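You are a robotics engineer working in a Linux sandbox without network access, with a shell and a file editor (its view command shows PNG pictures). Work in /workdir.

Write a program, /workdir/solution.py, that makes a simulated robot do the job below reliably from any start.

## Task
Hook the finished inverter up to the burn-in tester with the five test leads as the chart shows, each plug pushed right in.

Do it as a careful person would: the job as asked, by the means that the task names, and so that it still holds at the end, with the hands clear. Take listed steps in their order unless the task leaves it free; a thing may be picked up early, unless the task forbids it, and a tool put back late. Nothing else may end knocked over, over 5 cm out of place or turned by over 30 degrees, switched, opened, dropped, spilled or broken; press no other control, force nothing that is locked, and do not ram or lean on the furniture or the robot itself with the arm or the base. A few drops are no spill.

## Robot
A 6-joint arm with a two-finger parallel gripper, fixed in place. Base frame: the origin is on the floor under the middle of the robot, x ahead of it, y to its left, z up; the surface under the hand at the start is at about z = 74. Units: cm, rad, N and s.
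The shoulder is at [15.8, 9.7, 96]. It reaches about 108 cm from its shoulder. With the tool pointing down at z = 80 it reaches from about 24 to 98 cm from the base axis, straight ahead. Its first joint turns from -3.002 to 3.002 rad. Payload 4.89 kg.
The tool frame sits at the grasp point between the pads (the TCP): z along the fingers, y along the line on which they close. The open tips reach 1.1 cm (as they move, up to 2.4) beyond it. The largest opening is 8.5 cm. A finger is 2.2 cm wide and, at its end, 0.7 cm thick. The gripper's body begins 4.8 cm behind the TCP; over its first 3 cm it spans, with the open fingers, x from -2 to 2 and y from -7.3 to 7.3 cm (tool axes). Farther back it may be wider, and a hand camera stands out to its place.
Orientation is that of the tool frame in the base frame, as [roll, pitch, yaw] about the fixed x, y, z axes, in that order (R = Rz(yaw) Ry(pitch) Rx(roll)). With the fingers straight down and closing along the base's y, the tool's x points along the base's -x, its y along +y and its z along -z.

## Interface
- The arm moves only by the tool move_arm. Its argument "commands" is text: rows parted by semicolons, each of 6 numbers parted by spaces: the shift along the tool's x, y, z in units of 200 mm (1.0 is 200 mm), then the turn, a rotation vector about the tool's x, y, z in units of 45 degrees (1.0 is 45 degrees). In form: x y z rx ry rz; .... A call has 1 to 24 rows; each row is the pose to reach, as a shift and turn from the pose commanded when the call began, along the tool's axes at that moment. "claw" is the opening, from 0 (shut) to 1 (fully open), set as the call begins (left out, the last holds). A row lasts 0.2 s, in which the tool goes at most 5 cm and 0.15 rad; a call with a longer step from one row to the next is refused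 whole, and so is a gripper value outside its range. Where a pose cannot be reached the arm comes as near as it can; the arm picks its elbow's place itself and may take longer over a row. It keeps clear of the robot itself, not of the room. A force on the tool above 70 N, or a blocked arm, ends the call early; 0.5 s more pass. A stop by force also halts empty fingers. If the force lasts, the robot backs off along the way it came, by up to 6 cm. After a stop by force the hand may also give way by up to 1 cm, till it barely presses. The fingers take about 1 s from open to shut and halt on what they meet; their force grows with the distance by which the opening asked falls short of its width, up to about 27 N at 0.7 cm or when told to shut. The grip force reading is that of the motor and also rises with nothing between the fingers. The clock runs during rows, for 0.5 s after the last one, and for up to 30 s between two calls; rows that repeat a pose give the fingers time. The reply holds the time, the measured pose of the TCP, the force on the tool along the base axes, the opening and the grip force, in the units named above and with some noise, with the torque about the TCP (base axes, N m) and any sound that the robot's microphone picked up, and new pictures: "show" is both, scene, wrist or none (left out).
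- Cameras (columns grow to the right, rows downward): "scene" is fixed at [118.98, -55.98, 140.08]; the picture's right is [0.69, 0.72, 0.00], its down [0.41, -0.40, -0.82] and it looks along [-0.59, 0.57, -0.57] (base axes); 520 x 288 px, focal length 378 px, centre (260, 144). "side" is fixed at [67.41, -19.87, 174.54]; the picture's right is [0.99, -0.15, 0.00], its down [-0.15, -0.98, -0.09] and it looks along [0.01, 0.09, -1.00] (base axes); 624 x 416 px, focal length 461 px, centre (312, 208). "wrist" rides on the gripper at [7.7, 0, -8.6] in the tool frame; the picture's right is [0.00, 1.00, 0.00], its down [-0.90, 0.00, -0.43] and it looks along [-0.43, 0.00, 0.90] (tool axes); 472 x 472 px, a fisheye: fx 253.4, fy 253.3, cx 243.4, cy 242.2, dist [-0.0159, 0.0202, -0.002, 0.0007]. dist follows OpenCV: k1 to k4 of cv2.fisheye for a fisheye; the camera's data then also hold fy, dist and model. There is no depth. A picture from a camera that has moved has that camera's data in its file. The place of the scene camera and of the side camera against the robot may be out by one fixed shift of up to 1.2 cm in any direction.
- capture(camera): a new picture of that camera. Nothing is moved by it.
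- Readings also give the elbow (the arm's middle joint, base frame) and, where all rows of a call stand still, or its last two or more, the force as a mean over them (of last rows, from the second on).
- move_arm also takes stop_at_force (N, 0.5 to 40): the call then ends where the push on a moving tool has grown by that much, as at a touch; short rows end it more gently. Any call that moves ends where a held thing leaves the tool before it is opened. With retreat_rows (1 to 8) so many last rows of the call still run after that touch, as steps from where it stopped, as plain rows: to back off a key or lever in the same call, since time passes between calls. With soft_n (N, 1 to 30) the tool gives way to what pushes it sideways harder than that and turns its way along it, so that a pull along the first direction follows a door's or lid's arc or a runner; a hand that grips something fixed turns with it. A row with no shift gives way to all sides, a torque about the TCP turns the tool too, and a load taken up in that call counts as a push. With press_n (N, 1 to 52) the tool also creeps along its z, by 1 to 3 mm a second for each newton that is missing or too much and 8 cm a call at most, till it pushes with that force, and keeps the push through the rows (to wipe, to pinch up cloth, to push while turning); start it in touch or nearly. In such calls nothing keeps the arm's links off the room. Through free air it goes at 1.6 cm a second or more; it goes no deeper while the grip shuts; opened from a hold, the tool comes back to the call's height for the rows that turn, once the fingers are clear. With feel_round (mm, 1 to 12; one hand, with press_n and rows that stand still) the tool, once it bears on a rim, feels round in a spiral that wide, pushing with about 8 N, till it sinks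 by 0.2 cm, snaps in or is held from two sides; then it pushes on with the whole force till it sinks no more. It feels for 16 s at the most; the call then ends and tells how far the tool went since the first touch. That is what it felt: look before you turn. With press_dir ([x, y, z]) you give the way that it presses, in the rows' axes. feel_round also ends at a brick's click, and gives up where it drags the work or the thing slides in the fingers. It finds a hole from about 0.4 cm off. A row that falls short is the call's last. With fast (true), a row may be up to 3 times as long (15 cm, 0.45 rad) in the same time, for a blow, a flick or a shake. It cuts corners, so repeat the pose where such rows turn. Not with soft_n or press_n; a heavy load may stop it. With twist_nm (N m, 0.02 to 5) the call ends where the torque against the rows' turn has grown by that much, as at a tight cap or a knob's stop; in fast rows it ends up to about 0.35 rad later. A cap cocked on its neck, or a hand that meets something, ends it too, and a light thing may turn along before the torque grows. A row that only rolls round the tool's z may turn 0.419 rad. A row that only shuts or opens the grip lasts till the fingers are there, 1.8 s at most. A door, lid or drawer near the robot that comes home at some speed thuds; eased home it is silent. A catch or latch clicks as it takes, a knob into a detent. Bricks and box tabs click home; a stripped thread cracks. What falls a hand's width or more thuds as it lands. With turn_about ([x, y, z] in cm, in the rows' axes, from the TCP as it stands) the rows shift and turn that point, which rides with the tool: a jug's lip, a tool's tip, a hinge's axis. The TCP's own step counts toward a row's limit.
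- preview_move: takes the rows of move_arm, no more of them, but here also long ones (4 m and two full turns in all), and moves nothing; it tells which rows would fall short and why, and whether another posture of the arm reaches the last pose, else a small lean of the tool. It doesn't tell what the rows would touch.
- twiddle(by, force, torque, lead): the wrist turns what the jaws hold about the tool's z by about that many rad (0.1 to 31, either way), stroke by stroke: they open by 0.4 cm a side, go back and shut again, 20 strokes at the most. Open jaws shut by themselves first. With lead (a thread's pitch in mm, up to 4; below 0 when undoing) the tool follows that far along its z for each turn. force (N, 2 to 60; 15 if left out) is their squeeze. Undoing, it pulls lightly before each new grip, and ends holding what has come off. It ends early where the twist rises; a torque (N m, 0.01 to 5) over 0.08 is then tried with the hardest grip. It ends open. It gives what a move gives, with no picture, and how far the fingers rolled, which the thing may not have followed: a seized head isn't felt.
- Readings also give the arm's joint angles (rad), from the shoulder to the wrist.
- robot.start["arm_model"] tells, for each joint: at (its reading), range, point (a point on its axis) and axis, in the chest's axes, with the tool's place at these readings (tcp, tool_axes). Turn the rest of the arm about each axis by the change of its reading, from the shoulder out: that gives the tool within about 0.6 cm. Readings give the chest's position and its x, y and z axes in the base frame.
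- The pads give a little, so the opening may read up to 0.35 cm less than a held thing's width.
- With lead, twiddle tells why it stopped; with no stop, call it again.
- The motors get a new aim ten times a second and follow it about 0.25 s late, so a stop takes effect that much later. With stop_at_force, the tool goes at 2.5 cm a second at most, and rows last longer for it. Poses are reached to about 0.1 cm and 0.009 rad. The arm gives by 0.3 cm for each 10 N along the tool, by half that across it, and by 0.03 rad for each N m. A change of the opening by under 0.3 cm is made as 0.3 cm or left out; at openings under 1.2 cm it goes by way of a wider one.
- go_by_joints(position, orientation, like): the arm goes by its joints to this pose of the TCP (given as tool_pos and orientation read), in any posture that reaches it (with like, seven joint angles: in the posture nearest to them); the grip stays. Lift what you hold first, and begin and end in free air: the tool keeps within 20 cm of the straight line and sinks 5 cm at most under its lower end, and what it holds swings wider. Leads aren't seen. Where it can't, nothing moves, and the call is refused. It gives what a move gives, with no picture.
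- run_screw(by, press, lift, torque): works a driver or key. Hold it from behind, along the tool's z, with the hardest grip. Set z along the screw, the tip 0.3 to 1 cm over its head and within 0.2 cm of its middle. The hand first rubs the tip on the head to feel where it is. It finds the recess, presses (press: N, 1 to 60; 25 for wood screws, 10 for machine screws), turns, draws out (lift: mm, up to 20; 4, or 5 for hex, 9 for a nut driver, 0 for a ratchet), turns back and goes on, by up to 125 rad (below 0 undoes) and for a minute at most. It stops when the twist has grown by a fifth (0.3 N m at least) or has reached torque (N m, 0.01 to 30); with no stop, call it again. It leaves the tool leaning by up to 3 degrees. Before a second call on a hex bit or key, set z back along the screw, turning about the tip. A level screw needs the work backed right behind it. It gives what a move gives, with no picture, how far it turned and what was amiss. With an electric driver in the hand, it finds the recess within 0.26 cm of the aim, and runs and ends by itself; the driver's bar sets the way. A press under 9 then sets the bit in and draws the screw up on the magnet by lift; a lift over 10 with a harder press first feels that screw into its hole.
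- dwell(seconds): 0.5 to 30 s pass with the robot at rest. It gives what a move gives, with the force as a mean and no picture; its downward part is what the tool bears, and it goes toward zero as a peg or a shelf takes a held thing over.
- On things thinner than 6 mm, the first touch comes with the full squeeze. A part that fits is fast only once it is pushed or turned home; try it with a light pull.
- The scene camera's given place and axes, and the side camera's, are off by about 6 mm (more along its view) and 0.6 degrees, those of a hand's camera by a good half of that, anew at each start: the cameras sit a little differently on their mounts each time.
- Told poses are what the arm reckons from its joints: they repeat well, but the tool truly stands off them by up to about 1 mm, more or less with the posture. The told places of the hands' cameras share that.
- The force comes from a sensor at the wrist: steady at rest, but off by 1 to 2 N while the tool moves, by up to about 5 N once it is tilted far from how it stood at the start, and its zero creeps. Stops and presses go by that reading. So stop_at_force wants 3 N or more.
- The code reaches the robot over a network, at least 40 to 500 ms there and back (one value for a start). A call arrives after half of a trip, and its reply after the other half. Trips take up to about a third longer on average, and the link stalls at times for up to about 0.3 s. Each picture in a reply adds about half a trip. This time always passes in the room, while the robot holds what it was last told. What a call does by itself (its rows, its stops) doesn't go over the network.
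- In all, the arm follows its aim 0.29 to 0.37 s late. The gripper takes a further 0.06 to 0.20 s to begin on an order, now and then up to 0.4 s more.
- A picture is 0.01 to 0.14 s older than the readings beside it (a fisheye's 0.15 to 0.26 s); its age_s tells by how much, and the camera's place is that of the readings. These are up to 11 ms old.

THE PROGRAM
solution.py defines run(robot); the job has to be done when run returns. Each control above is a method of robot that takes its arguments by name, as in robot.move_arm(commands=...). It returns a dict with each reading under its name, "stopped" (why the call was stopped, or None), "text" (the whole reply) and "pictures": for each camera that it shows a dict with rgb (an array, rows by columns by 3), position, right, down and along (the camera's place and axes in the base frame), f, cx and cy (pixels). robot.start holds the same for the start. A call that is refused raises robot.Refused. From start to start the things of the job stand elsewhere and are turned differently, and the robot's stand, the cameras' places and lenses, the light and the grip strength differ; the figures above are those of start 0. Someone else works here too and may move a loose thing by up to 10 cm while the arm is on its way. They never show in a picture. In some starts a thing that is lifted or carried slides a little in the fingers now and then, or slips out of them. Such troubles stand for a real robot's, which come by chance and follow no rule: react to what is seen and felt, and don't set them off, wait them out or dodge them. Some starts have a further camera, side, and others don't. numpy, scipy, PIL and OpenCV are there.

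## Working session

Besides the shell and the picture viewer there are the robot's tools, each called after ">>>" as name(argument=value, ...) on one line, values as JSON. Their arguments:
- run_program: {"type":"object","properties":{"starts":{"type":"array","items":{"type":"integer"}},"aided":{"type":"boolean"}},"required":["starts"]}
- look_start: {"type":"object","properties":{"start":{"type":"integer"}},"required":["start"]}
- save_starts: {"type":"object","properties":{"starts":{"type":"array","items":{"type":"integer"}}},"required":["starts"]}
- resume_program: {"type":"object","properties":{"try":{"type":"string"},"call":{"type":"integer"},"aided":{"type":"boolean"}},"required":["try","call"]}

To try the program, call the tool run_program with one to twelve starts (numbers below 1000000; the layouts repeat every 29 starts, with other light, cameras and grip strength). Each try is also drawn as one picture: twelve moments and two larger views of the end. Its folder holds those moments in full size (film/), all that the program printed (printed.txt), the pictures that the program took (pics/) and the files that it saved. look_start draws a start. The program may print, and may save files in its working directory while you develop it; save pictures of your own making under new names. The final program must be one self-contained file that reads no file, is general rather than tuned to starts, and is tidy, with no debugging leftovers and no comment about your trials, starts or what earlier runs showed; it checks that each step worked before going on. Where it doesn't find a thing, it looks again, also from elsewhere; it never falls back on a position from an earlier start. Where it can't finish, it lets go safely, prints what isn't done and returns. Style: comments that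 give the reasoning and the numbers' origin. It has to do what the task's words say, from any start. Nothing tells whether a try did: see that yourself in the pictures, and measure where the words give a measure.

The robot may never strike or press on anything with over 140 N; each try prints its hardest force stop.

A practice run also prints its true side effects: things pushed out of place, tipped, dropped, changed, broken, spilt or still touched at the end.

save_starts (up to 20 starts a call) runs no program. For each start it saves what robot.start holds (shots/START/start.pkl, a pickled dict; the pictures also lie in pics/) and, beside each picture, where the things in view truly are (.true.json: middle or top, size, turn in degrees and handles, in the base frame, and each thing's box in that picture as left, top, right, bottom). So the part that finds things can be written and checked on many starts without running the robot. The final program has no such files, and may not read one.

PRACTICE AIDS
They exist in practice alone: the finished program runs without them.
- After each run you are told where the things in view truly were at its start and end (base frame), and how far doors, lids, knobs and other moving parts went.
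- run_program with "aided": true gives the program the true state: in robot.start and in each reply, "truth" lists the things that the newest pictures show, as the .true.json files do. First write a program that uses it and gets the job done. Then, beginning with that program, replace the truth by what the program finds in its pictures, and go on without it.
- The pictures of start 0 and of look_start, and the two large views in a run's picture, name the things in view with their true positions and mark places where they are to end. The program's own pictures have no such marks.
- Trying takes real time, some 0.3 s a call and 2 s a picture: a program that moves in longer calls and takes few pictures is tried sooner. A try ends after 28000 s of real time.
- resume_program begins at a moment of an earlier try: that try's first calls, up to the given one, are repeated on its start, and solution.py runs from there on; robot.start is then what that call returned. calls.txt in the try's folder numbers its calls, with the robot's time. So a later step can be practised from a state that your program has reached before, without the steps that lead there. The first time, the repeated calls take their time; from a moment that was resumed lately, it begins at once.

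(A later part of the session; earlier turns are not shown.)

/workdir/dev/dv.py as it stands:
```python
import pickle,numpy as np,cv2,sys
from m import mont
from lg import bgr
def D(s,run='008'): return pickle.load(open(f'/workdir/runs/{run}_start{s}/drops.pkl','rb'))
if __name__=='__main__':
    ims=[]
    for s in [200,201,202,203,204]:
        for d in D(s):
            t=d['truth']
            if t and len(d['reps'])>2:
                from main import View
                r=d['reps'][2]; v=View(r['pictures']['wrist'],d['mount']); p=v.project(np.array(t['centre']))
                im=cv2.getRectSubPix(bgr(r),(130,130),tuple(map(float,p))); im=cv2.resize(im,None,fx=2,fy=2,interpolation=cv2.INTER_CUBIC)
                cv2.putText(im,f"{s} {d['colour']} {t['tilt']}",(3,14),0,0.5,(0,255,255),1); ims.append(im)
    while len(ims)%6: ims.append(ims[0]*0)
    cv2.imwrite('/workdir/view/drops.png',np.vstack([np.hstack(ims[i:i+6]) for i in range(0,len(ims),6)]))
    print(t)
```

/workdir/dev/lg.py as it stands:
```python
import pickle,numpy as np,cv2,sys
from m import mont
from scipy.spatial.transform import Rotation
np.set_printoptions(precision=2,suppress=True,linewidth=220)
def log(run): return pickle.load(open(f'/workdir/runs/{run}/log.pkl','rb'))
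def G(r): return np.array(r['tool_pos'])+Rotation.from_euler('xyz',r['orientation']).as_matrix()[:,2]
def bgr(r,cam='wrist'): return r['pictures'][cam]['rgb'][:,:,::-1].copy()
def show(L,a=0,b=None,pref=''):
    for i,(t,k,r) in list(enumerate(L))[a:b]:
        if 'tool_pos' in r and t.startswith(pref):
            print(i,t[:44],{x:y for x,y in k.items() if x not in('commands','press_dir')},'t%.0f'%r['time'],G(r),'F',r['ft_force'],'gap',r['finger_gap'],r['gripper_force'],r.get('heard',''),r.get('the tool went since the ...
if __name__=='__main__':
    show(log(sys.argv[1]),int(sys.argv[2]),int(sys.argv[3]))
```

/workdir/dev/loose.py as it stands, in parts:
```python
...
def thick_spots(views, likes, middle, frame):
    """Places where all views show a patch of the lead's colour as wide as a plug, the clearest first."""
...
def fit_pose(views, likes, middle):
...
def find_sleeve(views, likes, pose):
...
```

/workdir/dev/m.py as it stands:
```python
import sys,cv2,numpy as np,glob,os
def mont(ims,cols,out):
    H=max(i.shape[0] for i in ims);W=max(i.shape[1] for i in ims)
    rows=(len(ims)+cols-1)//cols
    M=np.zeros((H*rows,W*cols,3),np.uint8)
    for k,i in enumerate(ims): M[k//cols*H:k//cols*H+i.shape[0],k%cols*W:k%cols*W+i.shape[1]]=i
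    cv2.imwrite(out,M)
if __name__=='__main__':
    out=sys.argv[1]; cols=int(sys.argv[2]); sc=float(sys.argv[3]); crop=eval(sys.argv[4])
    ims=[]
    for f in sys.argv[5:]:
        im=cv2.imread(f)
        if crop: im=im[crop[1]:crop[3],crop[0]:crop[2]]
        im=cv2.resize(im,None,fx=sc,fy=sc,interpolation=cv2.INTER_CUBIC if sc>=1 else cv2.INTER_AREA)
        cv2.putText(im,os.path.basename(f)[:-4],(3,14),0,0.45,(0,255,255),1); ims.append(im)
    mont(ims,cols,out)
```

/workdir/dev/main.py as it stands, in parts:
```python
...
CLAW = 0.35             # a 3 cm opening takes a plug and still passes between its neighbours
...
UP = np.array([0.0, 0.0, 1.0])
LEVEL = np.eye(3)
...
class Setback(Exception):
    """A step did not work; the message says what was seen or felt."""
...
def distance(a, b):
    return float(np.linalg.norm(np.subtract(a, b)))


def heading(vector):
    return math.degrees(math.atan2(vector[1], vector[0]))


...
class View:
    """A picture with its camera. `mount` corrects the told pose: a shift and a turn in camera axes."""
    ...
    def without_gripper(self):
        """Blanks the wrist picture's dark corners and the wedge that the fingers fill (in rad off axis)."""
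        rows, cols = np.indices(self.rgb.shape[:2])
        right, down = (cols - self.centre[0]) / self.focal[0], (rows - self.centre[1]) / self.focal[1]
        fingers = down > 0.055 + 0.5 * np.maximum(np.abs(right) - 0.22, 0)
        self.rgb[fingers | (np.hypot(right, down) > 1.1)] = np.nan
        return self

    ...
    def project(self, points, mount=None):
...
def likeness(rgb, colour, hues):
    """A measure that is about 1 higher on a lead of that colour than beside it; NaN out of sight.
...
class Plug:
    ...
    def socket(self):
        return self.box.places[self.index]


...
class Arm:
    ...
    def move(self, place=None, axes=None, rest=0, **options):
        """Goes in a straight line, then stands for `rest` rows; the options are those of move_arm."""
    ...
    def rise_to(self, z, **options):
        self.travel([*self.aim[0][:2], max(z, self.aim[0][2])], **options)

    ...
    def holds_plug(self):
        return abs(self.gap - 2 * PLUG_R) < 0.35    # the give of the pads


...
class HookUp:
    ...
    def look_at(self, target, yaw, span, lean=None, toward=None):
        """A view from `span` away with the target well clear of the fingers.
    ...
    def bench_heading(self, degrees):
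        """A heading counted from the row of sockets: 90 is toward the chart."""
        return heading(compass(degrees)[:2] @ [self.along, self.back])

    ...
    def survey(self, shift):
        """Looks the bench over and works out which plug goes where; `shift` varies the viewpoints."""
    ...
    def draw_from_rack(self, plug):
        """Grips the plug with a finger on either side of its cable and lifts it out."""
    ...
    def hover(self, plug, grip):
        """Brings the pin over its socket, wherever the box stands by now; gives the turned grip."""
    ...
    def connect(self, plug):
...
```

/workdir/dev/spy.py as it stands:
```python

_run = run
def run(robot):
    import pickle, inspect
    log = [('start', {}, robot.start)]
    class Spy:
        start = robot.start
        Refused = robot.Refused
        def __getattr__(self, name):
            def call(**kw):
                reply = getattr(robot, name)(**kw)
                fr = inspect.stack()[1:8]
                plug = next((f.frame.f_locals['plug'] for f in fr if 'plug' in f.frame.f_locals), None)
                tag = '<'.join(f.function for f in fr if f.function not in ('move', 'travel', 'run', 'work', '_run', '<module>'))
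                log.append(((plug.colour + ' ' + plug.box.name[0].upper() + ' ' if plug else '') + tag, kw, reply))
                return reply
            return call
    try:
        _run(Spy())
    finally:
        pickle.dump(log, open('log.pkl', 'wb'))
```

View /workdir/view/a.png

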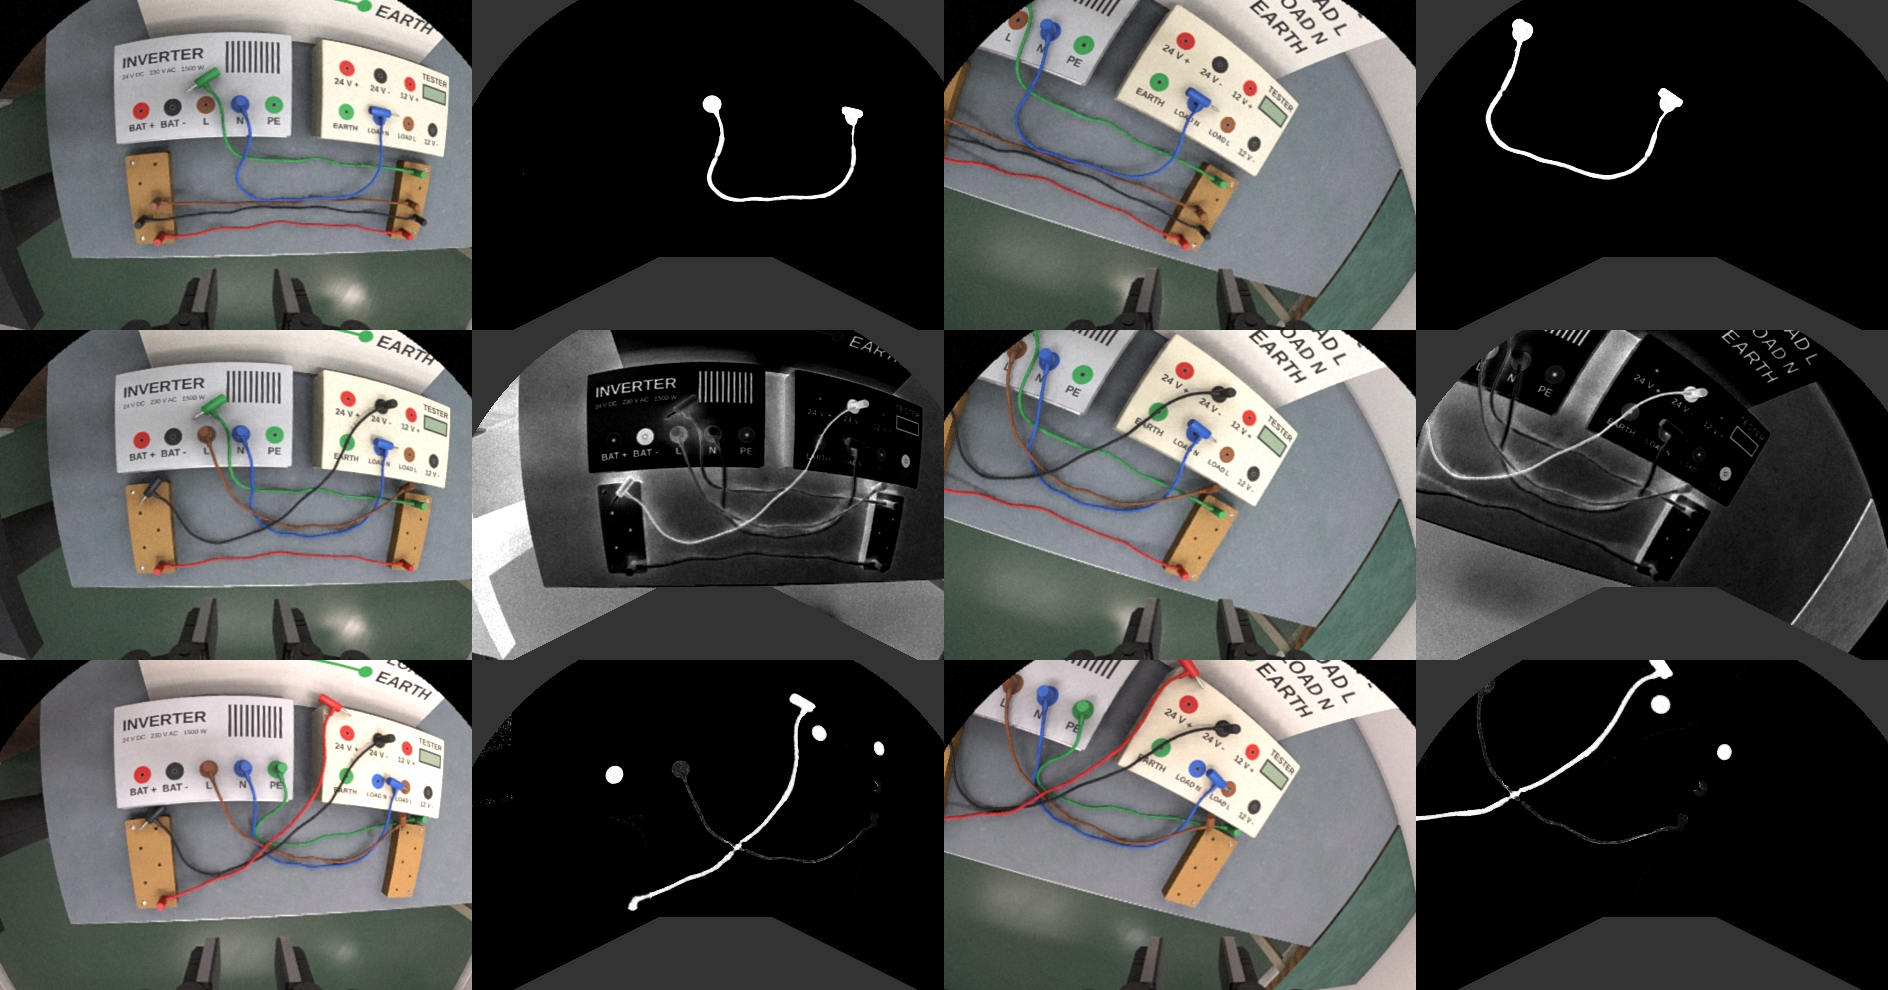

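```bash
cd /workdir/dev; cat > drops.py <<'E'

def run(robot):
    import pickle
    seed = int(abs(robot.start['pictures']['scene']['position'][0]) * 1000)
    rng = np.random.default_rng(seed)
    job = HookUp(robot); arm = job.arm; data = []
    try:
        job.survey(np.zeros(3))
        frame = np.array([job.along, job.back, UP])
        for a, b in sorted(job.leads.values(), key=lambda ends: -ends[0].rack @ job.back):
            order = (a, b) if distance(a.socket, b.rack) < distance(b.socket, a.rack) else (b, a)
            k = rng.integers(2)
            if k: job.connect(order[0])
            plug = order[k]; phase = rng.uniform(0.0, 1.0) ** 2 * 2.0
            if plug.colour == 'red': phase = rng.uniform(0, 0.05)
            travel = arm.travel; count = [0]
            def dropping(place=None, axes=None, **kw):
                if arm.holds_plug():
                    count[0] += 1
                    if count[0] - 2 == int(min(phase, 1.99)):
                        f = min(phase - (count[0] - 2), 1); p0, R0 = arm.aim
                        R = R0 if axes is None else R0 @ Rotation.from_rotvec(f * Rotation.from_matrix(R0.T @ axes).as_rotvec()).as_matrix()
                        travel(p0 + f * (np.array(place) - p0) + (1.2 * UP - 1.0 * job.back) * (plug.colour == 'red'), R); at = arm.place.copy()
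                        arm.move(claw=0.22, rest=3)
                        raise Setback(str(at.round(1)))
                travel(place, axes, **kw)
            arm.travel = dropping
            try:
                job.hover(plug, job.draw_from_rack(plug))
            except Setback as e: at = str(e)
            arm.travel = travel
            arm.rise_to(job.carry_z + 3, claw=CLAW)
            if not k: job.connect(order[1])
            reps = []; tr = {}
            for u, v in ((-18, -15), (-18, -3), (0, -3), (0, -15), (18, -15), (18, -3)):
                job.look_at(job.centre + [u, v, 0] @ frame, job.bench_heading(-75), 26); reps.append(arm.reply)
                for t in arm.reply['truth']:
                    if t['name'] == plug.colour + ' plug' and distance(t['centre'][:2], order[1 - k].socket[:2]) > 0.6: tr = t
            fixed = order[1 - k].socket; t = tr
            if t and t['centre'][2] > 70:
                c = np.r_[np.array(t['centre'][:2]) + rng.normal(size=2) * 0.7, job.panel_z]
                for u, v in ((-11, -2), (0, -10), (10, -2), (0, 5)):
                    job.look_at(c + [u, v, 0] @ frame, job.bench_heading(-75), 18); reps.append(arm.reply)
            print(plug.colour, plug.box.name[0], k, order[1 - k].home, 'at', at, '->', t and (np.round(t['centre'] - job.centre + [71, 5.2, 79.2], 1), t['tilt']))
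            data.append(dict(colour=plug.colour, side=plug.box.name, fixed=fixed, truth=t, reps=reps, mount=job.mount, hues=job.hues, centre=job.centre, sockets=[(b.places, b.colours) for b in job.boxes]))
    finally:
        pickle.dump(data, open('drops.pkl', 'wb'))
E
cat main.py drops.py > ../solution.py
```

```text
(no output)
```

>>> run_program(starts=[205,206,207,208,209,210], aided=true)

```text
start 205: the program ran to its end; ended at 373 s after 183 calls; force stops 0; side effects: none; picture: runs/009_start205/film.png
truly, at the start (base frame, cm): red test lead middle [79.0, -4.7, 75.1]; red plug middle [58.5, -4.8, 76.9], turned 0.0 degrees; red plug middle [99.5, -4.8, 76.9], turned 180.0 degrees; black test lead middle [79.0, -1.9, 75.0]; black plug middle [55.9, -2.1, 76.9], turned 0.0 degrees; black plug middle [102.1, -2.1, 76.9], turned 180.0 degrees; brown test lead middle [79.0, 0.7, 75.1]; brown plug middle [58.5, 0.6, 76.9], turned 0.0 degrees; brown plug middle [99.5, 0.6, 76.9], turned 180.0 degrees; blue test lead middle [79.0, 3.5, 75.0]; blue plug middle [55.9, 3.3, 76.9], turned 0.0 degrees; blue plug middle [102.1, 3.3, 76.9], turned -180.0 degrees; green test lead middle [79.0, 6.1, 75.1]; green plug middle [58.5, 6.0, 76.9], turned 0.0 degrees; green plug middle [99.5, 6.0, 76.9], turned 180.0 degrees; finished inverter middle [65.5, 16.6, 76.6], turned 0.0 degrees
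truly, at the end (base frame, cm): red test lead middle [72.3, 4.3, 76.5]; red plug middle [56.8, -7.9, 75.6], turned 28.0 degrees; red plug middle [84.5, 19.8, 79.9], turned -144.0 degrees; black test lead middle [74.8, 5.1, 77.2]; black plug middle [56.8, 5.3, 76.8], turned -36.0 degrees; black plug middle [89.8, 19.8, 79.9], turned -142.0 degrees; brown test lead middle [80.6, 2.5, 75.9]; brown plug middle [66.3, 13.6, 79.9], turned -67.0 degrees; brown plug middle [100.1, -0.3, 76.8], turned -168.0 degrees; blue test lead middle [76.4, 3.4, 75.9]; blue plug middle [55.1, 1.8, 76.8], turned 2.0 degrees; blue plug middle [89.8, 13.6, 79.9], turned -108.0 degrees; green test lead middle [83.0, 5.9, 75.7]; green plug middle [74.7, 13.6, 79.9], turned -68.0 degrees; green plug middle [101.0, 8.5, 76.5], turned -167.0 degrees; finished inverter middle [65.5, 16.6, 76.6], turned 0.0 degrees
green t 1 True at [94.8  6.4 86.9] -> (array([91.1, -1.5, 76.5]), 12)
blue i 0 True at [57.7  4.4 83. ] -> (array([45.9, -7.2, 76.8]), 90)
The brown lead's plug for the inverter: the fingers met something on their way down to it.
The brown lead's plug for the inverter: the fingers met something on their way down to it.
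brown t 1 True at [99.2  1.  81. ] -> (array([ 90. , -10.9,  77.4]), 62)
black i 1 True at [59.4  3.6 86.2] -> (array([46.9, -4.7, 76.8]), 90)
red i 1 True at [58.6 -5.7 81.9] -> (array([ 46.9, -17.9,  75.6]), 52)

start 206: the program ran to its end; ended at 349 s after 173 calls; force stops 0; side effects: none; picture: runs/009_start206/film.png
truly, at the start (base frame, cm): red test lead middle [74.0, -14.7, 75.1]; red plug middle [53.5, -14.8, 76.9], turned 0.0 degrees; red plug middle [94.5, -14.8, 76.9], turned 180.0 degrees; black test lead middle [74.0, -11.9, 75.0]; black plug middle [50.9, -12.1, 76.9], turned 0.0 degrees; black plug middle [97.1, -12.1, 76.9], turned 180.0 degrees; brown test lead middle [74.0, -9.3, 75.1]; brown plug middle [53.5, -9.4, 76.9], turned 0.0 degrees; brown plug middle [94.5, -9.4, 76.9], turned 180.0 degrees; blue test lead middle [74.0, -6.5, 75.0]; blue plug middle [50.9, -6.7, 76.9], turned 0.0 degrees; blue plug middle [97.1, -6.7, 76.9], turned -180.0 degrees; green test lead middle [74.0, -3.9, 75.1]; green plug middle [53.5, -4.0, 76.9], turned 0.0 degrees; green plug middle [94.5, -4.0, 76.9], turned 180.0 degrees; light switch rocker middle [50.0, 33.4, 119.3], turned to 7.0 degrees (shut -7.0, open 7.0)
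truly, at the end (base frame, cm): red test lead middle [67.2, -8.4, 76.1]; red plug middle [52.9, 3.6, 79.9], turned -68.0 degrees; red plug middle [86.6, -13.1, 74.9], turned 165.0 degrees; black test lead middle [69.5, -6.0, 77.2]; black plug middle [50.1, -11.4, 76.8], turned -8.0 degrees; black plug middle [84.8, 9.8, 79.9], turned -143.0 degrees; brown test lead middle [76.1, -7.7, 76.0]; brown plug middle [61.3, 3.6, 79.9], turned -67.0 degrees; brown plug middle [95.5, -11.2, 76.9], turned -169.0 degrees; blue test lead middle [71.5, -7.6, 75.7]; blue plug middle [51.4, -4.1, 76.8], turned -18.0 degrees; blue plug middle [84.8, 3.6, 79.9], turned -108.0 degrees; green test lead middle [78.4, -5.3, 76.3]; green plug middle [69.7, 3.6, 79.9], turned -68.0 degrees; green plug middle [92.7, 1.1, 79.8], turned -140.0 degrees; burn-in tester middle [87.5, 6.6, 76.6], turned 0.0 degrees
truly, parts that move: light switch rocker turns from -7 (shut) to 7 (open) degrees: 7 at the start, 7 to 7 on the way, 7 at the end
green t 1 True at [86.2 -1.3 87.3] -> (array([87.9,  0.9, 80. ]), 74)
blue i 0 True at [51.8 -6.  81.9] -> (array([46.8, -4.3, 76.8]), 90)
brown t 1 True at [94.1 -9.1 80.9] -> (array([ 90.4, -10.7,  77.3]), 64)
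black i 1 True at [ 51.1 -11.7  80.8] -> (array([ 45.3, -11.5,  76.8]), 90)
red t 0 True at [ 94.1 -15.4  81.9] -> (array([ 81.8, -13.2,  74.9]), 70)

start 207: the program ran to its end; ended at 299 s after 173 calls; force stops 0; side effects: none; picture: runs/009_start207/film.png
truly, at the start (base frame, cm): red test lead middle [74.0, -19.7, 75.1]; red plug middle [53.5, -19.8, 76.9], turned 0.0 degrees; red plug middle [94.5, -19.8, 76.9], turned 180.0 degrees; black test lead middle [74.0, -16.9, 75.0]; black plug middle [50.9, -17.1, 76.9], turned 0.0 degrees; black plug middle [97.1, -17.1, 76.9], turned 180.0 degrees; brown test lead middle [74.0, -14.3, 75.1]; brown plug middle [53.5, -14.4, 76.9], turned 0.0 degrees; brown plug middle [94.5, -14.4, 76.9], turned 180.0 degrees; blue test lead middle [74.0, -11.5, 75.0]; blue plug middle [50.9, -11.7, 76.9], turned 0.0 degrees; blue plug middle [97.1, -11.7, 76.9], turned -180.0 degrees; green test lead middle [74.0, -8.9, 75.1]; green plug middle [53.5, -9.0, 76.9], turned 0.0 degrees; green plug middle [94.5, -9.0, 76.9], turned 180.0 degrees
truly, at the end (base frame, cm): red test lead middle [67.4, -10.7, 76.4]; red plug middle [52.2, -23.3, 75.4], turned 31.0 degrees; red plug middle [79.5, 4.8, 79.9], turned -145.0 degrees; black test lead middle [70.1, -11.1, 77.2]; black plug middle [50.0, -15.9, 76.8], turned -3.0 degrees; black plug middle [84.8, 4.8, 79.9], turned -135.0 degrees; brown test lead middle [76.1, -12.4, 75.8]; brown plug middle [61.3, -1.4, 79.9], turned -68.0 degrees; brown plug middle [95.6, -16.1, 76.8], turned -169.0 degrees; blue test lead middle [70.6, -12.1, 75.7]; blue plug middle [50.3, -8.7, 76.8], turned -15.0 degrees; blue plug middle [84.8, -1.4, 79.9],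 turned -114.0 degrees; green test lead middle [71.2, -7.1, 75.8]; green plug middle [53.2, -6.7, 76.2], turned -4.0 degrees; green plug middle [79.5, -1.4, 79.9], turned -115.0 degrees; finished inverter middle [60.5, 1.6, 76.6], turned 0.0 degrees
green i 0 True at [60.5 -7.6 87.7] -> (array([48.4, -1.6, 76. ]), 31)
blue i 0 True at [ 52.2 -11.   82.4] -> (array([45.7, -3.8, 76.6]), 91)
brown t 1 True at [ 93.2 -13.1  82.6] -> (array([90.3, -9.8, 76.9]), 70)
black i 1 True at [ 51.6 -16.1  81.6] -> (array([ 45.4, -10.8,  76.6]), 90)
red i 1 True at [ 53.6 -20.6  82.1] -> (array([ 47.3, -18.2,  75.2]), 57)

start 208: the program ran to its end; ended at 342 s after 174 calls; force stops 1, the hardest at 70 N; side effects: none; picture: runs/009_start208/film.png
truly, at the start (base frame, cm): red test lead middle [74.0, -9.7, 75.1]; red plug middle [53.5, -9.8, 76.9], turned 0.0 degrees; red plug middle [94.5, -9.8, 76.9], turned 180.0 degrees; black test lead middle [74.0, -6.9, 75.0]; black plug middle [50.9, -7.1, 76.9], turned 0.0 degrees; black plug middle [97.1, -7.1, 76.9], turned 180.0 degrees; brown test lead middle [74.0, -4.3, 75.1]; brown plug middle [53.5, -4.4, 76.9], turned 0.0 degrees; brown plug middle [94.5, -4.4, 76.9], turned 180.0 degrees; blue test lead middle [74.0, -1.5, 75.0]; blue plug middle [50.9, -1.7, 76.9], turned 0.0 degrees; blue plug middle [97.1, -1.7, 76.9], turned -180.0 degrees; green test lead middle [74.0, 1.1, 75.1]; green plug middle [53.5, 1.0, 76.9], turned 0.0 degrees; green plug middle [94.5, 1.0, 76.9], turned 180.0 degrees
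truly, at the end (base frame, cm): red test lead middle [68.8, -1.6, 76.8]; red plug middle [52.9, 8.6, 79.9], turned -67.0 degrees; red plug middle [88.5, -6.2, 74.8], turned 154.0 degrees; black test lead middle [70.9, -0.7, 76.9]; black plug middle [52.9, -1.8, 76.9], turned -33.0 degrees; black plug middle [84.8, 14.8, 79.9], turned -145.0 degrees; brown test lead middle [75.5, -0.8, 75.9]; brown plug middle [61.3, 8.6, 79.9], turned -68.0 degrees; brown plug middle [93.2, 3.6, 76.5], turned -142.0 degrees; blue test lead middle [78.0, -2.4, 75.8]; blue plug middle [65.5, 8.6, 79.9], turned -68.0 degrees; blue plug middle [97.6, 1.8, 76.8], turned -162.0 degrees; green test lead middle [71.4, 0.5, 75.9]; green plug middle [53.4, 1.1, 76.9], turned 4.0 degrees; green plug middle [79.5, 8.6, 79.9], turned -112.0 degrees; burn-in tester middle [87.5, 11.6, 76.6], turned 0.0 degrees
green i 0 True at [55.6  1.2 83.5] -> (array([48.6, -4. , 77. ]), 1)
blue t 1 True at [94.   0.1 84.7] -> (array([92.7, -3.2, 76.9]), 91)
brown t 1 True at [89.7  4.1 87.4] -> (array([88.3, -1.4, 76.6]), 11)
black i 1 True at [54.7 -1.  85.7] -> (array([47.9, -6.8, 77. ]), 88)
red t 0 True at [ 94.4 -10.3  81.9] -> (array([ 83.6, -11.2,  74.9]), 75)

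start 209: the program ran to its end; ended at 437 s after 201 calls; force stops 0; side effects: none; picture: runs/009_start209/film.png
truly, at the start (base frame, cm): red test lead middle [69.0, -9.7, 75.1]; red plug middle [48.5, -9.8, 76.9], turned 0.0 degrees; red plug middle [89.5, -9.8, 76.9], turned 180.0 degrees; black test lead middle [69.0, -6.9, 75.0]; black plug middle [45.9, -7.1, 76.9], turned 0.0 degrees; black plug middle [92.1, -7.1, 76.9], turned 180.0 degrees; brown test lead middle [69.0, -4.3, 75.1]; brown plug middle [48.5, -4.4, 76.9], turned 0.0 degrees; brown plug middle [89.5, -4.4, 76.9], turned 180.0 degrees; blue test lead middle [69.0, -1.5, 75.0]; blue plug middle [45.9, -1.7, 76.9], turned 0.0 degrees; blue plug middle [92.1, -1.7, 76.9], turned -180.0 degrees; green test lead middle [69.0, 1.1, 75.1]; green plug middle [48.5, 1.0, 76.9], turned 0.0 degrees; green plug middle [89.5, 1.0, 76.9], turned 180.0 degrees; door lever middle [8.9, 42.2, 102.1], turned to -0.0 degrees (shut 0.0, open 40.0)
truly, at the end (base frame, cm): red test lead middle [62.8, -2.0, 75.9]; red plug middle [47.9, 8.6, 79.9], turned -68.0 degrees; red plug middle [82.6, -5.5, 74.6], turned 167.0 degrees; black test lead middle [67.7, 0.1, 76.4]; black plug middle [52.1, 8.6, 80.0], turned -73.0 degrees; black plug middle [85.5, 7.2, 81.1], turned -133.0 degrees; brown test lead middle [70.6, -0.5, 75.9]; brown plug middle [51.4, 1.6, 76.0], turned -17.0 degrees; brown plug middle [85.2, 8.6, 79.9], turned -110.0 degrees; blue test lead middle [71.4, -0.5, 76.7]; blue plug middle [58.2, 11.9, 80.0], turned -103.0 degrees; blue plug middle [92.9, -0.8, 76.8], turned -176.0 degrees; green test lead middle [66.7, 2.8, 75.6]; green plug middle [48.6,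 2.1, 76.8], turned 5.0 degrees; green plug middle [74.5, 8.6, 79.9], turned -117.0 degrees; burn-in tester middle [82.5, 11.6, 76.6], turned 0.0 degrees
truly, parts that move: door lever turns from 0 (shut) to 40 (open) degrees: -0 at the start, -0 to -0 on the way, -0 at the end
green i 0 True at [56.5  3.2 87.7] -> (array([48.9, -2.9, 76.6]), 91)
The blue lead's plug for the inverter: the pin did not find the hole.
The blue lead's plug for the inverter: it is not in its rack.
The blue lead's plug for the inverter: it is not in its rack.
blue t 1 False at [91.4 -1.5 81.7] -> (array([93. , -5.7, 76.6]), 90)
brown i 0 True at [52.2 -0.2 85.9] -> (array([51.6, -3.3, 75.8]), 38)
black t 0 True at [84.8  5.  87.6] -> (array([85.7,  2.3, 80.9]), 40)
red t 0 True at [ 89.1 -10.4  82.3] -> (array([ 82.8, -10.4,  74.4]), 90)

start 210: the program ran to its end; ended at 355 s after 190 calls; force stops 0; side effects: none; picture: runs/009_start210/film.png
truly, at the start (base frame, cm): red test lead middle [79.0, -9.7, 75.1]; red plug middle [58.5, -9.8, 76.9], turned 0.0 degrees; red plug middle [99.5, -9.8, 76.9], turned 180.0 degrees; black test lead middle [79.0, -6.9, 75.0]; black plug middle [55.9, -7.1, 76.9], turned 0.0 degrees; black plug middle [102.1, -7.1, 76.9], turned 180.0 degrees; brown test lead middle [79.0, -4.3, 75.1]; brown plug middle [58.5, -4.4, 76.9], turned 0.0 degrees; brown plug middle [99.5, -4.4, 76.9], turned 180.0 degrees; blue test lead middle [79.0, -1.5, 75.0]; blue plug middle [55.9, -1.7, 76.9], turned 0.0 degrees; blue plug middle [102.1, -1.7, 76.9], turned -180.0 degrees; green test lead middle [79.0, 1.1, 75.1]; green plug middle [58.5, 1.0, 76.9], turned 0.0 degrees; green plug middle [99.5, 1.0, 76.9], turned 180.0 degrees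; finished inverter middle [65.5, 11.6, 76.6], turned 0.0 degrees
truly, at the end (base frame, cm): red test lead middle [72.3, 0.4, 76.0]; red plug middle [57.5, -13.0, 75.5], turned 40.0 degrees; red plug middle [84.5, 14.8, 79.9], turned -145.0 degrees; black test lead middle [73.5, 1.7, 77.4]; black plug middle [59.7, 4.8, 79.8], turned -70.0 degrees; black plug middle [89.8, 14.8, 79.9], turned -145.0 degrees; brown test lead middle [80.7, 0.9, 76.4]; brown plug middle [63.4, 5.8, 80.0], turned -36.0 degrees; brown plug middle [95.2, 8.6, 79.9], turned -108.0 degrees; blue test lead middle [76.3, -2.7, 75.6]; blue plug middle [56.1, 0.3, 76.8], turned -19.0 degrees; blue plug middle [89.8, 8.6, 79.9], turned -107.0 degrees; green test lead middle [76.3, 0.2, 75.8]; green plug middle [58.4, 1.0, 76.9], turned 4.0 degrees; green plug middle [84.5, 8.6, 79.9], turned -110.0 degrees; finished inverter middle [65.5, 11.6, 76.6], turned 0.0 degrees
green i 0 True at [62.   1.1 85.6] -> (array([48.7, -3.9, 76.8]), 1)
blue i 0 True at [59.7  0.6 86.3] -> (array([46.5, -4.7, 76.7]), 90)
brown i 0 True at [64.8  4.9 87.7] -> (array([53.6,  0.9, 79.9]), 77)
black i 1 True at [61.5  5.1 87.5] -> (array([49.9, -0.1, 79.7]), 90)
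red i 1 True at [ 58.6 -10.7  82.1] -> (array([ 47.7, -17.9,  75.4]), 56)
```

```bash
cd /workdir/runs; ls 009_start208; grep -n -i -E "stop|force" 009_start208/calls.txt | grep -v stop_at_force | head; head -5 009_start208/calls.txt | cut -c1-250; cat 009_start208/printed.txt
```

```text
calls.txt
drops.pkl
film
film.png
pics
printed.txt
solution.py
1 0.1 s capture
2 2.3 s move_arm
3 5.8 s move_arm
4 7.3 s move_arm
5 9.5 s move_arm
green i 0 True at [55.6  1.2 83.5] -> (array([48.6, -4. , 77. ]), 1)
blue t 1 True at [94.   0.1 84.7] -> (array([92.7, -3.2, 76.9]), 91)
brown t 1 True at [89.7  4.1 87.4] -> (array([88.3, -1.4, 76.6]), 11)
black i 1 True at [54.7 -1.  85.7] -> (array([47.9, -6.8, 77. ]), 88)
red t 0 True at [ 94.4 -10.3  81.9] -> (array([ 83.6, -11.2,  74.9]), 75)
```

```bash
cd /workdir/dev; cat > tl.py <<'E'
from loose import *
from dv import D
from lg import bgr
import time,sys
np.set_printoptions(precision=2,suppress=True,linewidth=200)
ims=[]
for s in range(205,211):
    for d in D(s,'009'):
        t=d['truth']; t0=time.time()
        V=[View(r['pictures']['wrist'],d['mount']).without_gripper() for r in d['reps']]
        Lk=[likeness(v.rgb,d['colour'],d['hues']) for v in V]
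        seeds=[p for p in thick_spots(V[:6],Lk[:6],d['centre']+[-2,-10,0],LEVEL) if distance(p[:2],d['fixed'][:2])>1.5]
        C=np.array(t['centre'])
        poses=sorted([fit_pose(V[:6],Lk[:6],p) for p in seeds[:10]],key=lambda p:-p.score)
        poses=[p for p in poses if distance(p.middle[:2],d['fixed'][:2])>1.2]
        rank=[i for i,p in enumerate(seeds) if distance(p,C)<2.6]
        good=[p for p in poses if distance(p.middle,C)<1.8]; bad=[p.score for p in poses if distance(p.middle,C)>=1.8]
        p=fit_pose(V[6:],Lk[6:],good[0].middle if good else C)
        r=find_sleeve(V[6:],Lk[6:],p); a=r[0][1]*p.axis
        print(s,d['colour'][:3],'seeds',len(seeds),rank[:1],'good %.2f bad %.2f'%(good[0].score if good else 0,max(bad,default=0)),'fine %.2f'%p.score,'err',p.middle+0.9*a-C,'tilt %d/%d'%(np.degrees(np.arccos(-a[2])),t['tilt']),'cable %d/%d'%(heading(r[0][2]),t['yaw']),'sl %.2f %.2f'%(r[0][0],r[1][0]))
E
python tl.py
```

```text
205 gre seeds 3 [1] good 0.60 bad 0.47 fine 0.57 err [-0.38 -0.02 -0.01] tilt 14/12 cable -173/-167 sl 0.87 0.11
205 blu seeds 3 [0] good 0.71 bad 0.34 fine 0.74 err [-0.03  0.05  0.05] tilt 88/90 cable -7/-7 sl 0.90 0.07
205 bro seeds 3 [0] good 0.51 bad 0.53 fine 0.64 err [ 0.02  0.03 -0.05] tilt 57/62 cable -172/-174 sl 0.66 0.05
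205 bla seeds 84 [5] good 0.76 bad 0.78 fine 0.79 err [-0.05  0.07  0.15] tilt 99/90 cable -35/-36 sl 0.83 0.28
205 red seeds 4 [0] good 0.71 bad 0.54 fine 0.73 err [ 0.11  0.05 -0.11] tilt 50/52 cable 29/28 sl 0.89 0.10
206 gre seeds 3 [0] good 0.72 bad 0.39 fine 0.76 err [-0.05  0.1  -0.08] tilt 69/74 cable -154/-152 sl 0.67 0.09
206 blu seeds 3 [1] good 0.79 bad 0.35 fine 0.81 err [-0.11  0.12  0.12] tilt 89/90 cable -11/-12 sl 0.90 -0.00
206 bro seeds 4 [0] good 0.59 bad 0.49 fine 0.68 err [-0.1   0.1   0.09] tilt 64/64 cable -168/-169 sl 0.59 0.11
206 bla seeds 85 [4] good 0.89 bad 0.74 fine 0.92 err [-0.12  0.17  0.12] tilt 87/90 cable -10/-8 sl 0.66 0.30
206 red seeds 5 [0] good 0.66 bad 0.50 fine 0.78 err [-0.2   0.09  0.09] tilt 76/70 cable 161/165 sl 0.67 -0.00
207 gre seeds 2 [0] good 0.69 bad 0.35 fine 0.63 err [-0.2  -0.04 -0.09] tilt 23/31 cable -2/-5 sl 0.77 0.08
207 blu seeds 4 [0] good 0.77 bad 0.35 fine 0.81 err [-0.01  0.06  0.18] tilt 86/91 cable -6/-3 sl 0.85 0.07
207 bro seeds 3 [0] good 0.50 bad 0.48 fine 0.61 err [-0.08 -0.03  0.12] tilt 68/70 cable -161/-165 sl 0.72 -0.05
207 bla seeds 85 [4] good 0.89 bad 0.76 fine 0.91 err [-0.   -0.03  0.2 ] tilt 88/90 cable -9/-8 sl 0.83 0.13
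207 red seeds 8 [0] good 0.68 bad 0.49 fine 0.74 err [ 0.08 -0.06  0.1 ] tilt 59/57 cable 37/31 sl 0.88 0.08
208 gre seeds 2 [0] good 0.66 bad 0.34 fine 0.61 err [ 0.45  0.27 -0.04] tilt 17/1 cable -12/0 sl 0.73 0.09
208 blu seeds 9 [0] good 0.76 bad 0.43 fine 0.80 err [ 0.05 -0.    0.15] tilt 92/91 cable -162/-163 sl 0.86 -0.01
208 bro seeds 4 [0] good 0.63 bad 0.52 fine 0.53 err [ 0.22 -0.05 -0.06] tilt 19/11 cable -145/-142 sl 0.72 0.14
208 bla seeds 78 [8] good 0.87 bad 0.73 fine 0.92 err [0.03 0.04 0.11] tilt 88/88 cable -32/-33 sl 0.71 0.26
208 red seeds 7 [2] good 0.61 bad 0.54 fine 0.74 err [-0.03  0.03 -0.08] tilt 71/75 cable 154/154 sl 0.61 0.00
209 gre seeds 3 [0] good 0.61 bad 0.34 fine 0.68 err [-0.03  0.03 -0.  ] tilt 83/91 cable 3/5 sl 0.84 0.06
209 blu seeds 5 [1] good 0.61 bad 0.62 fine 0.78 err [-0.22 -0.05  0.14] tilt 86/90 cable -178/-175 sl 0.73 0.03
209 bro seeds 4 [0] good 0.71 bad 0.37 fine 0.74 err [ 0.01 -0.01 -0.01] tilt 34/38 cable -20/-17 sl 0.74 0.06
209 bla seeds 76 [3] good 0.67 bad 0.76 fine 0.76 err [-1.26  0.45  1.28] tilt 150/40 cable -26/-133 sl 0.10 0.04
209 red seeds 7 [0] good 0.52 bad 0.46 fine 0.58 err [-0.14 -0.06  0.19] tilt 91/90 cable 168/167 sl 0.66 0.07
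210 gre seeds 2 [1] good 0.59 bad 0.35 fine 0.55 err [ 0.49  0.18 -0.  ] tilt 17/1 cable -3/1 sl 0.87 0.09
210 blu seeds 2 [1] good 0.75 bad 0.34 fine 0.76 err [-0.1   0.04  0.14] tilt 88/90 cable -10/-10 sl 0.79 0.10
210 bro seeds 3 [0] good 0.76 bad 0.24 fine 0.77 err [-0.04 -0.01  0.27] tilt 85/77 cable -38/-35 sl 0.77 0.07
210 bla seeds 76 [4] good 0.56 bad 0.74 fine 0.60 err [-1.46 -1.52 -0.03] tilt 9/90 cable 31/-71 sl 0.07 0.06
210 red seeds 6 [0] good 0.72 bad 0.52 fine 0.76 err [ 0.02 -0.03 -0.1 ] tilt 53/56 cable 40/40 sl 0.87 0.04
```

```bash
cd /workdir/dev; cat main.py drops.py spy.py > ../solution.py; cat > tv.py <<'E'
from loose import *
from dv import D
from lg import bgr,mont
ims=[]
for s,k in [(209,3),(210,3),(205,3)]:
    d=D(s,'009')[k]; C=np.array(d['truth']['centre'])
    row=[]
    for r in d['reps'][6:]:
        v=View(r['pictures']['wrist'],d['mount']).without_gripper(); p=tuple(map(float,v.project(C)))
        row.append(cv2.resize(cv2.getRectSubPix(bgr(r),(130,130),p),None,fx=2.5,fy=2.5,interpolation=cv2.INTER_CUBIC))
    ims+=row
mont(ims,4,'/workdir/view/a.png')
E
python tv.py
```

```text
(no output)
```

>>> run_program(starts=[208], aided=true)

```text
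start 208: the program ran to its end; ended at 336 s after 173 calls; force stops 0; side effects: none; picture: runs/010_start208/film.png
truly, at the start (base frame, cm): red test lead middle [74.0, -9.7, 75.1]; red plug middle [53.5, -9.8, 76.9], turned 0.0 degrees; red plug middle [94.5, -9.8, 76.9], turned 180.0 degrees; black test lead middle [74.0, -6.9, 75.0]; black plug middle [50.9, -7.1, 76.9], turned 0.0 degrees; black plug middle [97.1, -7.1, 76.9], turned 180.0 degrees; brown test lead middle [74.0, -4.3, 75.1]; brown plug middle [53.5, -4.4, 76.9], turned 0.0 degrees; brown plug middle [94.5, -4.4, 76.9], turned 180.0 degrees; blue test lead middle [74.0, -1.5, 75.0]; blue plug middle [50.9, -1.7, 76.9], turned 0.0 degrees; blue plug middle [97.1, -1.7, 76.9], turned -180.0 degrees; green test lead middle [74.0, 1.1, 75.1]; green plug middle [53.5, 1.0, 76.9], turned 0.0 degrees; green plug middle [94.5, 1.0, 76.9], turned 180.0 degrees
truly, at the end (base frame, cm): red test lead middle [68.8, -1.5, 76.4]; red plug middle [52.9, 8.6, 79.9], turned -68.0 degrees; red plug middle [88.5, -6.2, 74.8], turned 152.0 degrees; black test lead middle [68.5, 0.5, 77.1]; black plug middle [50.5, -1.5, 76.8], turned -27.0 degrees; black plug middle [84.8, 14.8, 79.9], turned -146.0 degrees; brown test lead middle [76.0, -1.0, 76.0]; brown plug middle [61.3, 8.6, 79.9], turned -69.0 degrees; brown plug middle [95.3, 0.0, 77.0], turned -153.0 degrees; blue test lead middle [78.0, -2.3, 75.7]; blue plug middle [65.5, 8.6, 79.9], turned -68.0 degrees; blue plug middle [97.6, 1.9, 76.8], turned -160.0 degrees; green test lead middle [71.5, 0.7, 75.8]; green plug middle [53.5, 1.0, 76.9], turned 5.0 degrees; green plug middle [79.5, 8.6, 79.9], turned -112.0 degrees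; burn-in tester middle [87.5, 11.6, 76.6], turned 0.0 degrees
green i 0 True at [55.6  1.1 83.8] -> (array([48.5, -3.9, 76.7]), 1)
blue t 1 True at [93.8  0.  85.2] -> (array([92.7, -3. , 76.6]), 91)
brown t 1 True at [89.8  4.1 87.8] -> (array([90.4, -4.8, 76.8]), 93)
black i 1 True at [54.7 -1.  86. ] -> (array([45.6, -6.4, 76.6]), 90)
red t 0 True at [ 94.2 -10.4  82.2] -> (array([ 83.6, -11.1,  74.6]), 75)
```

View /workdir/view/a.png

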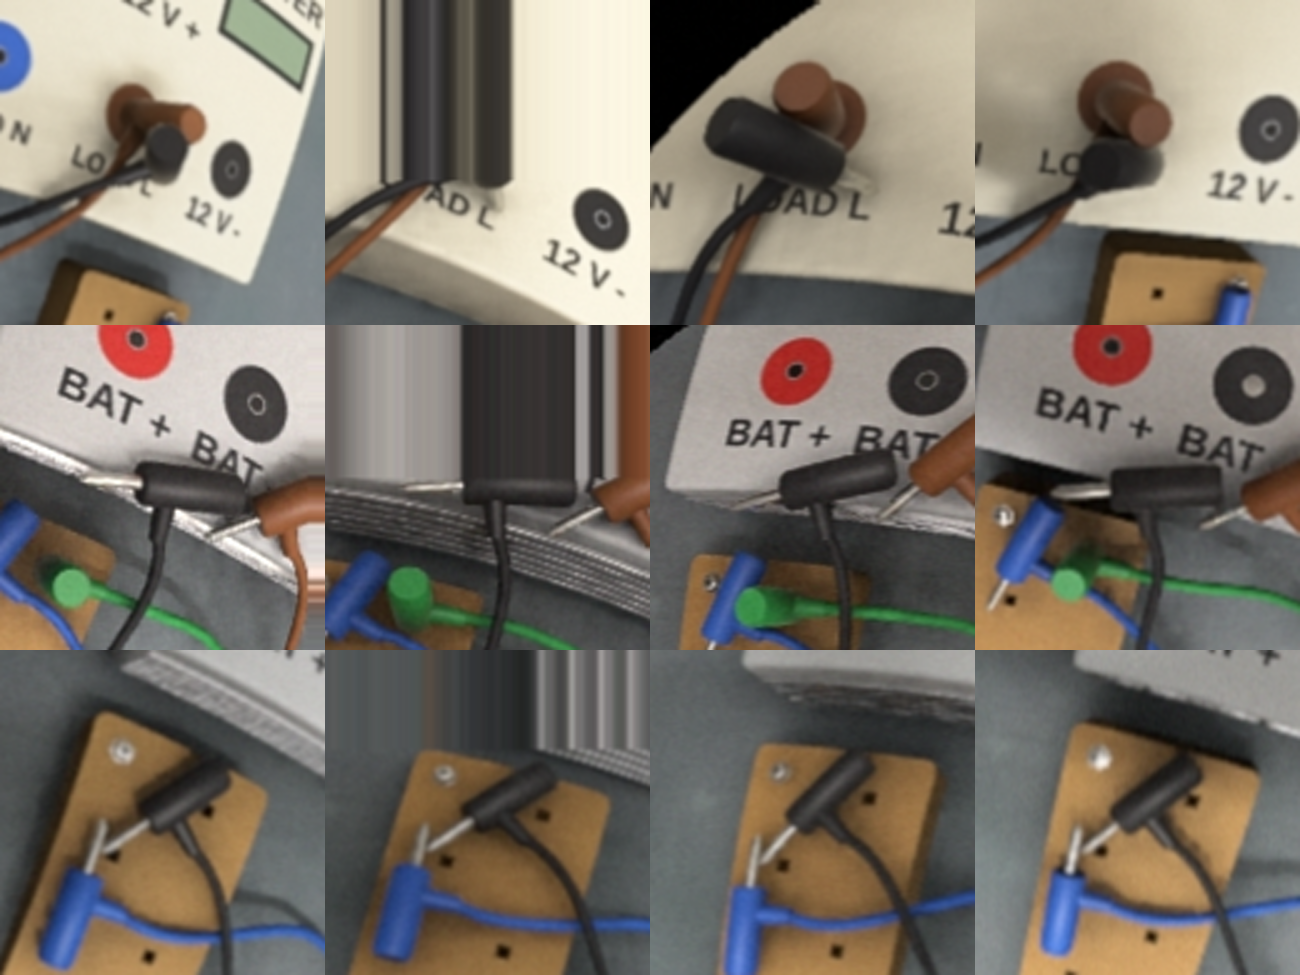

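```bash
cd /workdir/dev; python - <<'E'
from lg import *
import collections,glob
S=collections.defaultdict(list)
for run in [f'007_start{s}' for s in range(100,110)]+['010_start208']:
    for t,k,r in log(run):
        if 'ft_force' in r:
            key=(' '.join(t.split(' ')[2:]) if ' ' in t else t).split('<')[0:2]
            S[('<'.join(key),tuple(sorted((a,str(b)) for a,b in k.items() if a not in('commands','press_dir','show'))))].append(np.linalg.norm(r['ft_force']))
for k,v in S.items():
    if max(v)>8: print(k,len(v),np.percentile(v,[0,50,90,100]).round(1))
L=log('010_start208'); show(L,10,34)
print([r['text'] for t,k,r in L if k.get('feel_round')][0])
E
diff <(cut -d' ' -f2 ../runs/009_start208/calls.txt | awk '{print $1-p; p=$1}' | xargs printf "%.0f ") <(cut -d' ' -f2 ../runs/010_start208/calls.txt| awk '{print $1-p; p=$1}' | xargs printf "%.0f ")
```

```text
('draw_from_rack<connect', (('claw', '0'),)) 101 [0.1 0.9 2.3 8. ]
('press_down<push_in', (('feel_round', '4'), ('press_n', '30'))) 100 [ 0.5  2.5  5.4 10.1]
('press_down<push_in', (('press_n', '40'),)) 5 [40.6 41.4 42.4 42.9]
('press_down<press_on_top', (('press_n', '48'),)) 1 [47.8 47.8 47.8 47.8]
10 look<look_at<view_of<survey {'show': 'wrist'} t22 [88.46  7.6  95.66] F [-0.1, 0.0, -1.0] gap 2.95 0.1   
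11 rise_to<survey {} t24 [ 88.46   7.63 106.  ] F [0.1, 0.4, -1.8] gap 2.95 0.0   
12 look<look_at<survey {'show': 'wrist'} t26 [ 75.91  13.79 107.56] F [0.0, -0.9, -0.1] gap 2.95 0.0   
13 green I dropping<rise_to<draw_from_rack {} t29 [ 75.92  13.77 107.55] F [-0.1, -1.0, -0.3] gap 2.95 0.1   
14 green I dropping<look<draw_from_rack {'show': 'wrist', 'claw': 0.35} t33 [55.51  1.01 87.68] F [0.2, 0.2, 0.1] gap 2.95 0.1   
15 green I dropping<draw_from_rack {} t34 [53.47  1.01 82.61] F [0.2, -0.2, -0.8] gap 2.95 0.1   
16 green I draw_from_rack<_run_code<_run_module {'stop_at_force': 6} t37 [53.54  1.   78.38] F [-0.3, -0.5, -0.3] gap 2.95 0.1   
17 green I draw_from_rack<_run_code<_run_module {'claw': 0} t38 [53.54  1.   78.38] F [-0.2, -0.5, -0.1] gap 1.24 26.7   
18 green I dropping<draw_from_rack {} t39 [53.55  0.97 80.83] F [0.2, 0.1, -0.8] gap 1.24 26.6   
19 green I dropping<draw_from_rack {} t40 [55.65  1.1  83.84] F [0.6, 0.0, -0.2] gap 1.24 27.5   
20 green I dropping<draw_from_rack<_run_code {'claw': 0.22} t42 [55.69  1.08 83.86] F [0.7, -0.3, 0.0] gap 1.84 0.1   
21 green I rise_to<_run_code {'claw': 0.35} t43 [55.68  1.09 90.72] F [-0.1, 0.1, -0.9] gap 2.95 0.1   
22 green T rise_to<draw_from_rack<connect {} t44 [55.68  1.09 90.72] F [-0.1, 0.1, -0.7] gap 2.95 0.0   
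23 green T look<draw_from_rack<connect {'show': 'wrist', 'claw': 0.35} t47 [96.45  0.92 87.7 ] F [-0.3, 0.8, -1.0] gap 2.95 0.0   
24 green T draw_from_rack<connect {} t49 [94.47  0.91 82.67] F [0.0, 0.7, -1.5] gap 2.95 0.1   
25 green T draw_from_rack<connect<_run_code {'stop_at_force': 6} t51 [94.49  0.92 78.37] F [-0.5, 0.5, -0.6] gap 2.92 0.2   
26 green T draw_from_rack<connect<_run_code {'claw': 0} t53 [94.49  0.93 78.39] F [0.0, 1.1, -0.7] gap 1.24 26.3   
27 green T draw_from_rack<connect {} t54 [94.44  0.92 80.78] F [-0.1, 1.1, -1.6] gap 1.24 27.0   
28 green T draw_from_rack<connect {} t55 [89.46  1.   87.67] F [-0.3, 0.5, -1.9] gap 1.24 26.7   
29 green T look<hover<push_in<connect {'show': 'wrist'} t58 [79.47  8.56 87.68] F [0.0, 0.2, -1.0] gap 1.24 27.0   
30 green T push_in<connect {} t59 [79.55  8.48 84.07] F [0.2, 0.1, -0.9] gap 1.24 26.8   
31 green T push_in<connect<_run_code {'stop_at_force': 4} t61 [79.5   8.57 82.76] F [-0.3, 0.9, -2.1] gap 1.24 26.5   stopped in row 1: the force on the tool changed by
32 green T press_down<push_in<connect {'press_n': 30, 'feel_round': 4} t65 [79.5   8.53 81.39] F [-0.7, 1.8, 1.6] gap 1.24 26.3 snap [-0.03, -0.02, -1.15] stopped in row 10: it sank and bears again, or is 
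33 green T push_in<connect<_run_code {'claw': 0.35} t66 [79.57  8.49 81.29] F [-0.1, 0.2, -0.3] gap 2.95 0.0   
time: 64.6
tool_pos: [79.37, 8.2, 82.32]
orientation: [3.138, 0.363, -1.956]
ft_force: [-0.7, 1.8, 1.6]
mean force: [-2.2, 1.92, 9.19]
ft_torque: [-0.11, -0.01, -0.01]
finger_gap: 1.24
gripper_force: 26.3
joint angles: [-0.188, 0.714, 0.0, 1.51, 2.295, 1.215, -1.363]
elbow: [33.52, -4.49, 128.14]
joints allow a turn about the tool's z of: [4.363, -1.571]
the tool went since the first touch: [-0.03, -0.02, -1.15]
chest position: [0.01, -0.01, 96.01]
chest axes: [[1.0, 0.0, 0.0001], [0.0, 1.0, 0.0], [-0.0001, 0.0, 1.0]]
heard: snap
stopped in row 10: it sank and bears again, or is held from two sides; the commanded pose is now the measured one
1c1
< 0 2 4 2 2 2 2 3 2 3 2 2 4 3 1 2 1 1 1 2 1 1 3 1 2 2 1 1 3 1 2 3 2 1 5 2 2 2 2 3 3 3 3 2 1 3 1 2 2 1 2 3 1 2 4 1 1 1 3 1 2 2 1 1 2 1 3 2 2 2 2 2 2 3 2 3 1 3 1 2 1 1 1 3 1 2 6 2 1 1 1 4 1 2 2 1 1 2 2 2 4 2 2 2 2 2 2 2 3 2 2 3 1 2 2 1 2 2 1 2 3 2 1 1 3 1 2 1 1 2 2 2 4 2 2 2 2 2 3 2 2 2 1 3 1 2 2 1 1 2 1 1 3 1 2 2 1 2 3 1 2 4 1 1 3 3 2 2 2 2 2 3 2 2 
\ No newline at end of file
---
> 0 2 3 2 2 2 2 3 2 3 2 2 4 3 1 3 1 1 1 2 1 1 3 1 2 2 1 1 3 1 2 4 1 1 5 2 2 2 2 3 3 3 2 2 1 3 1 2 2 1 2 3 1 2 3 1 1 1 3 1 2 2 1 1 2 1 3 2 2 3 2 3 2 3 2 2 1 3 1 2 1 1 2 3 1 2 4 1 1 1 4 1 2 2 1 2 2 2 2 4 2 2 2 2 2 2 2 2 2 1 3 1 2 1 1 1 2 1 2 4 1 1 1 3 1 2 1 1 1 2 2 3 2 2 2 2 2 3 2 3 2 1 4 1 3 1 1 1 2 1 1 3 1 2 2 1 2 3 1 2 5 1 1 2 2 2 2 2 2 2 2 2 2 
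\ No newline at end of file
```

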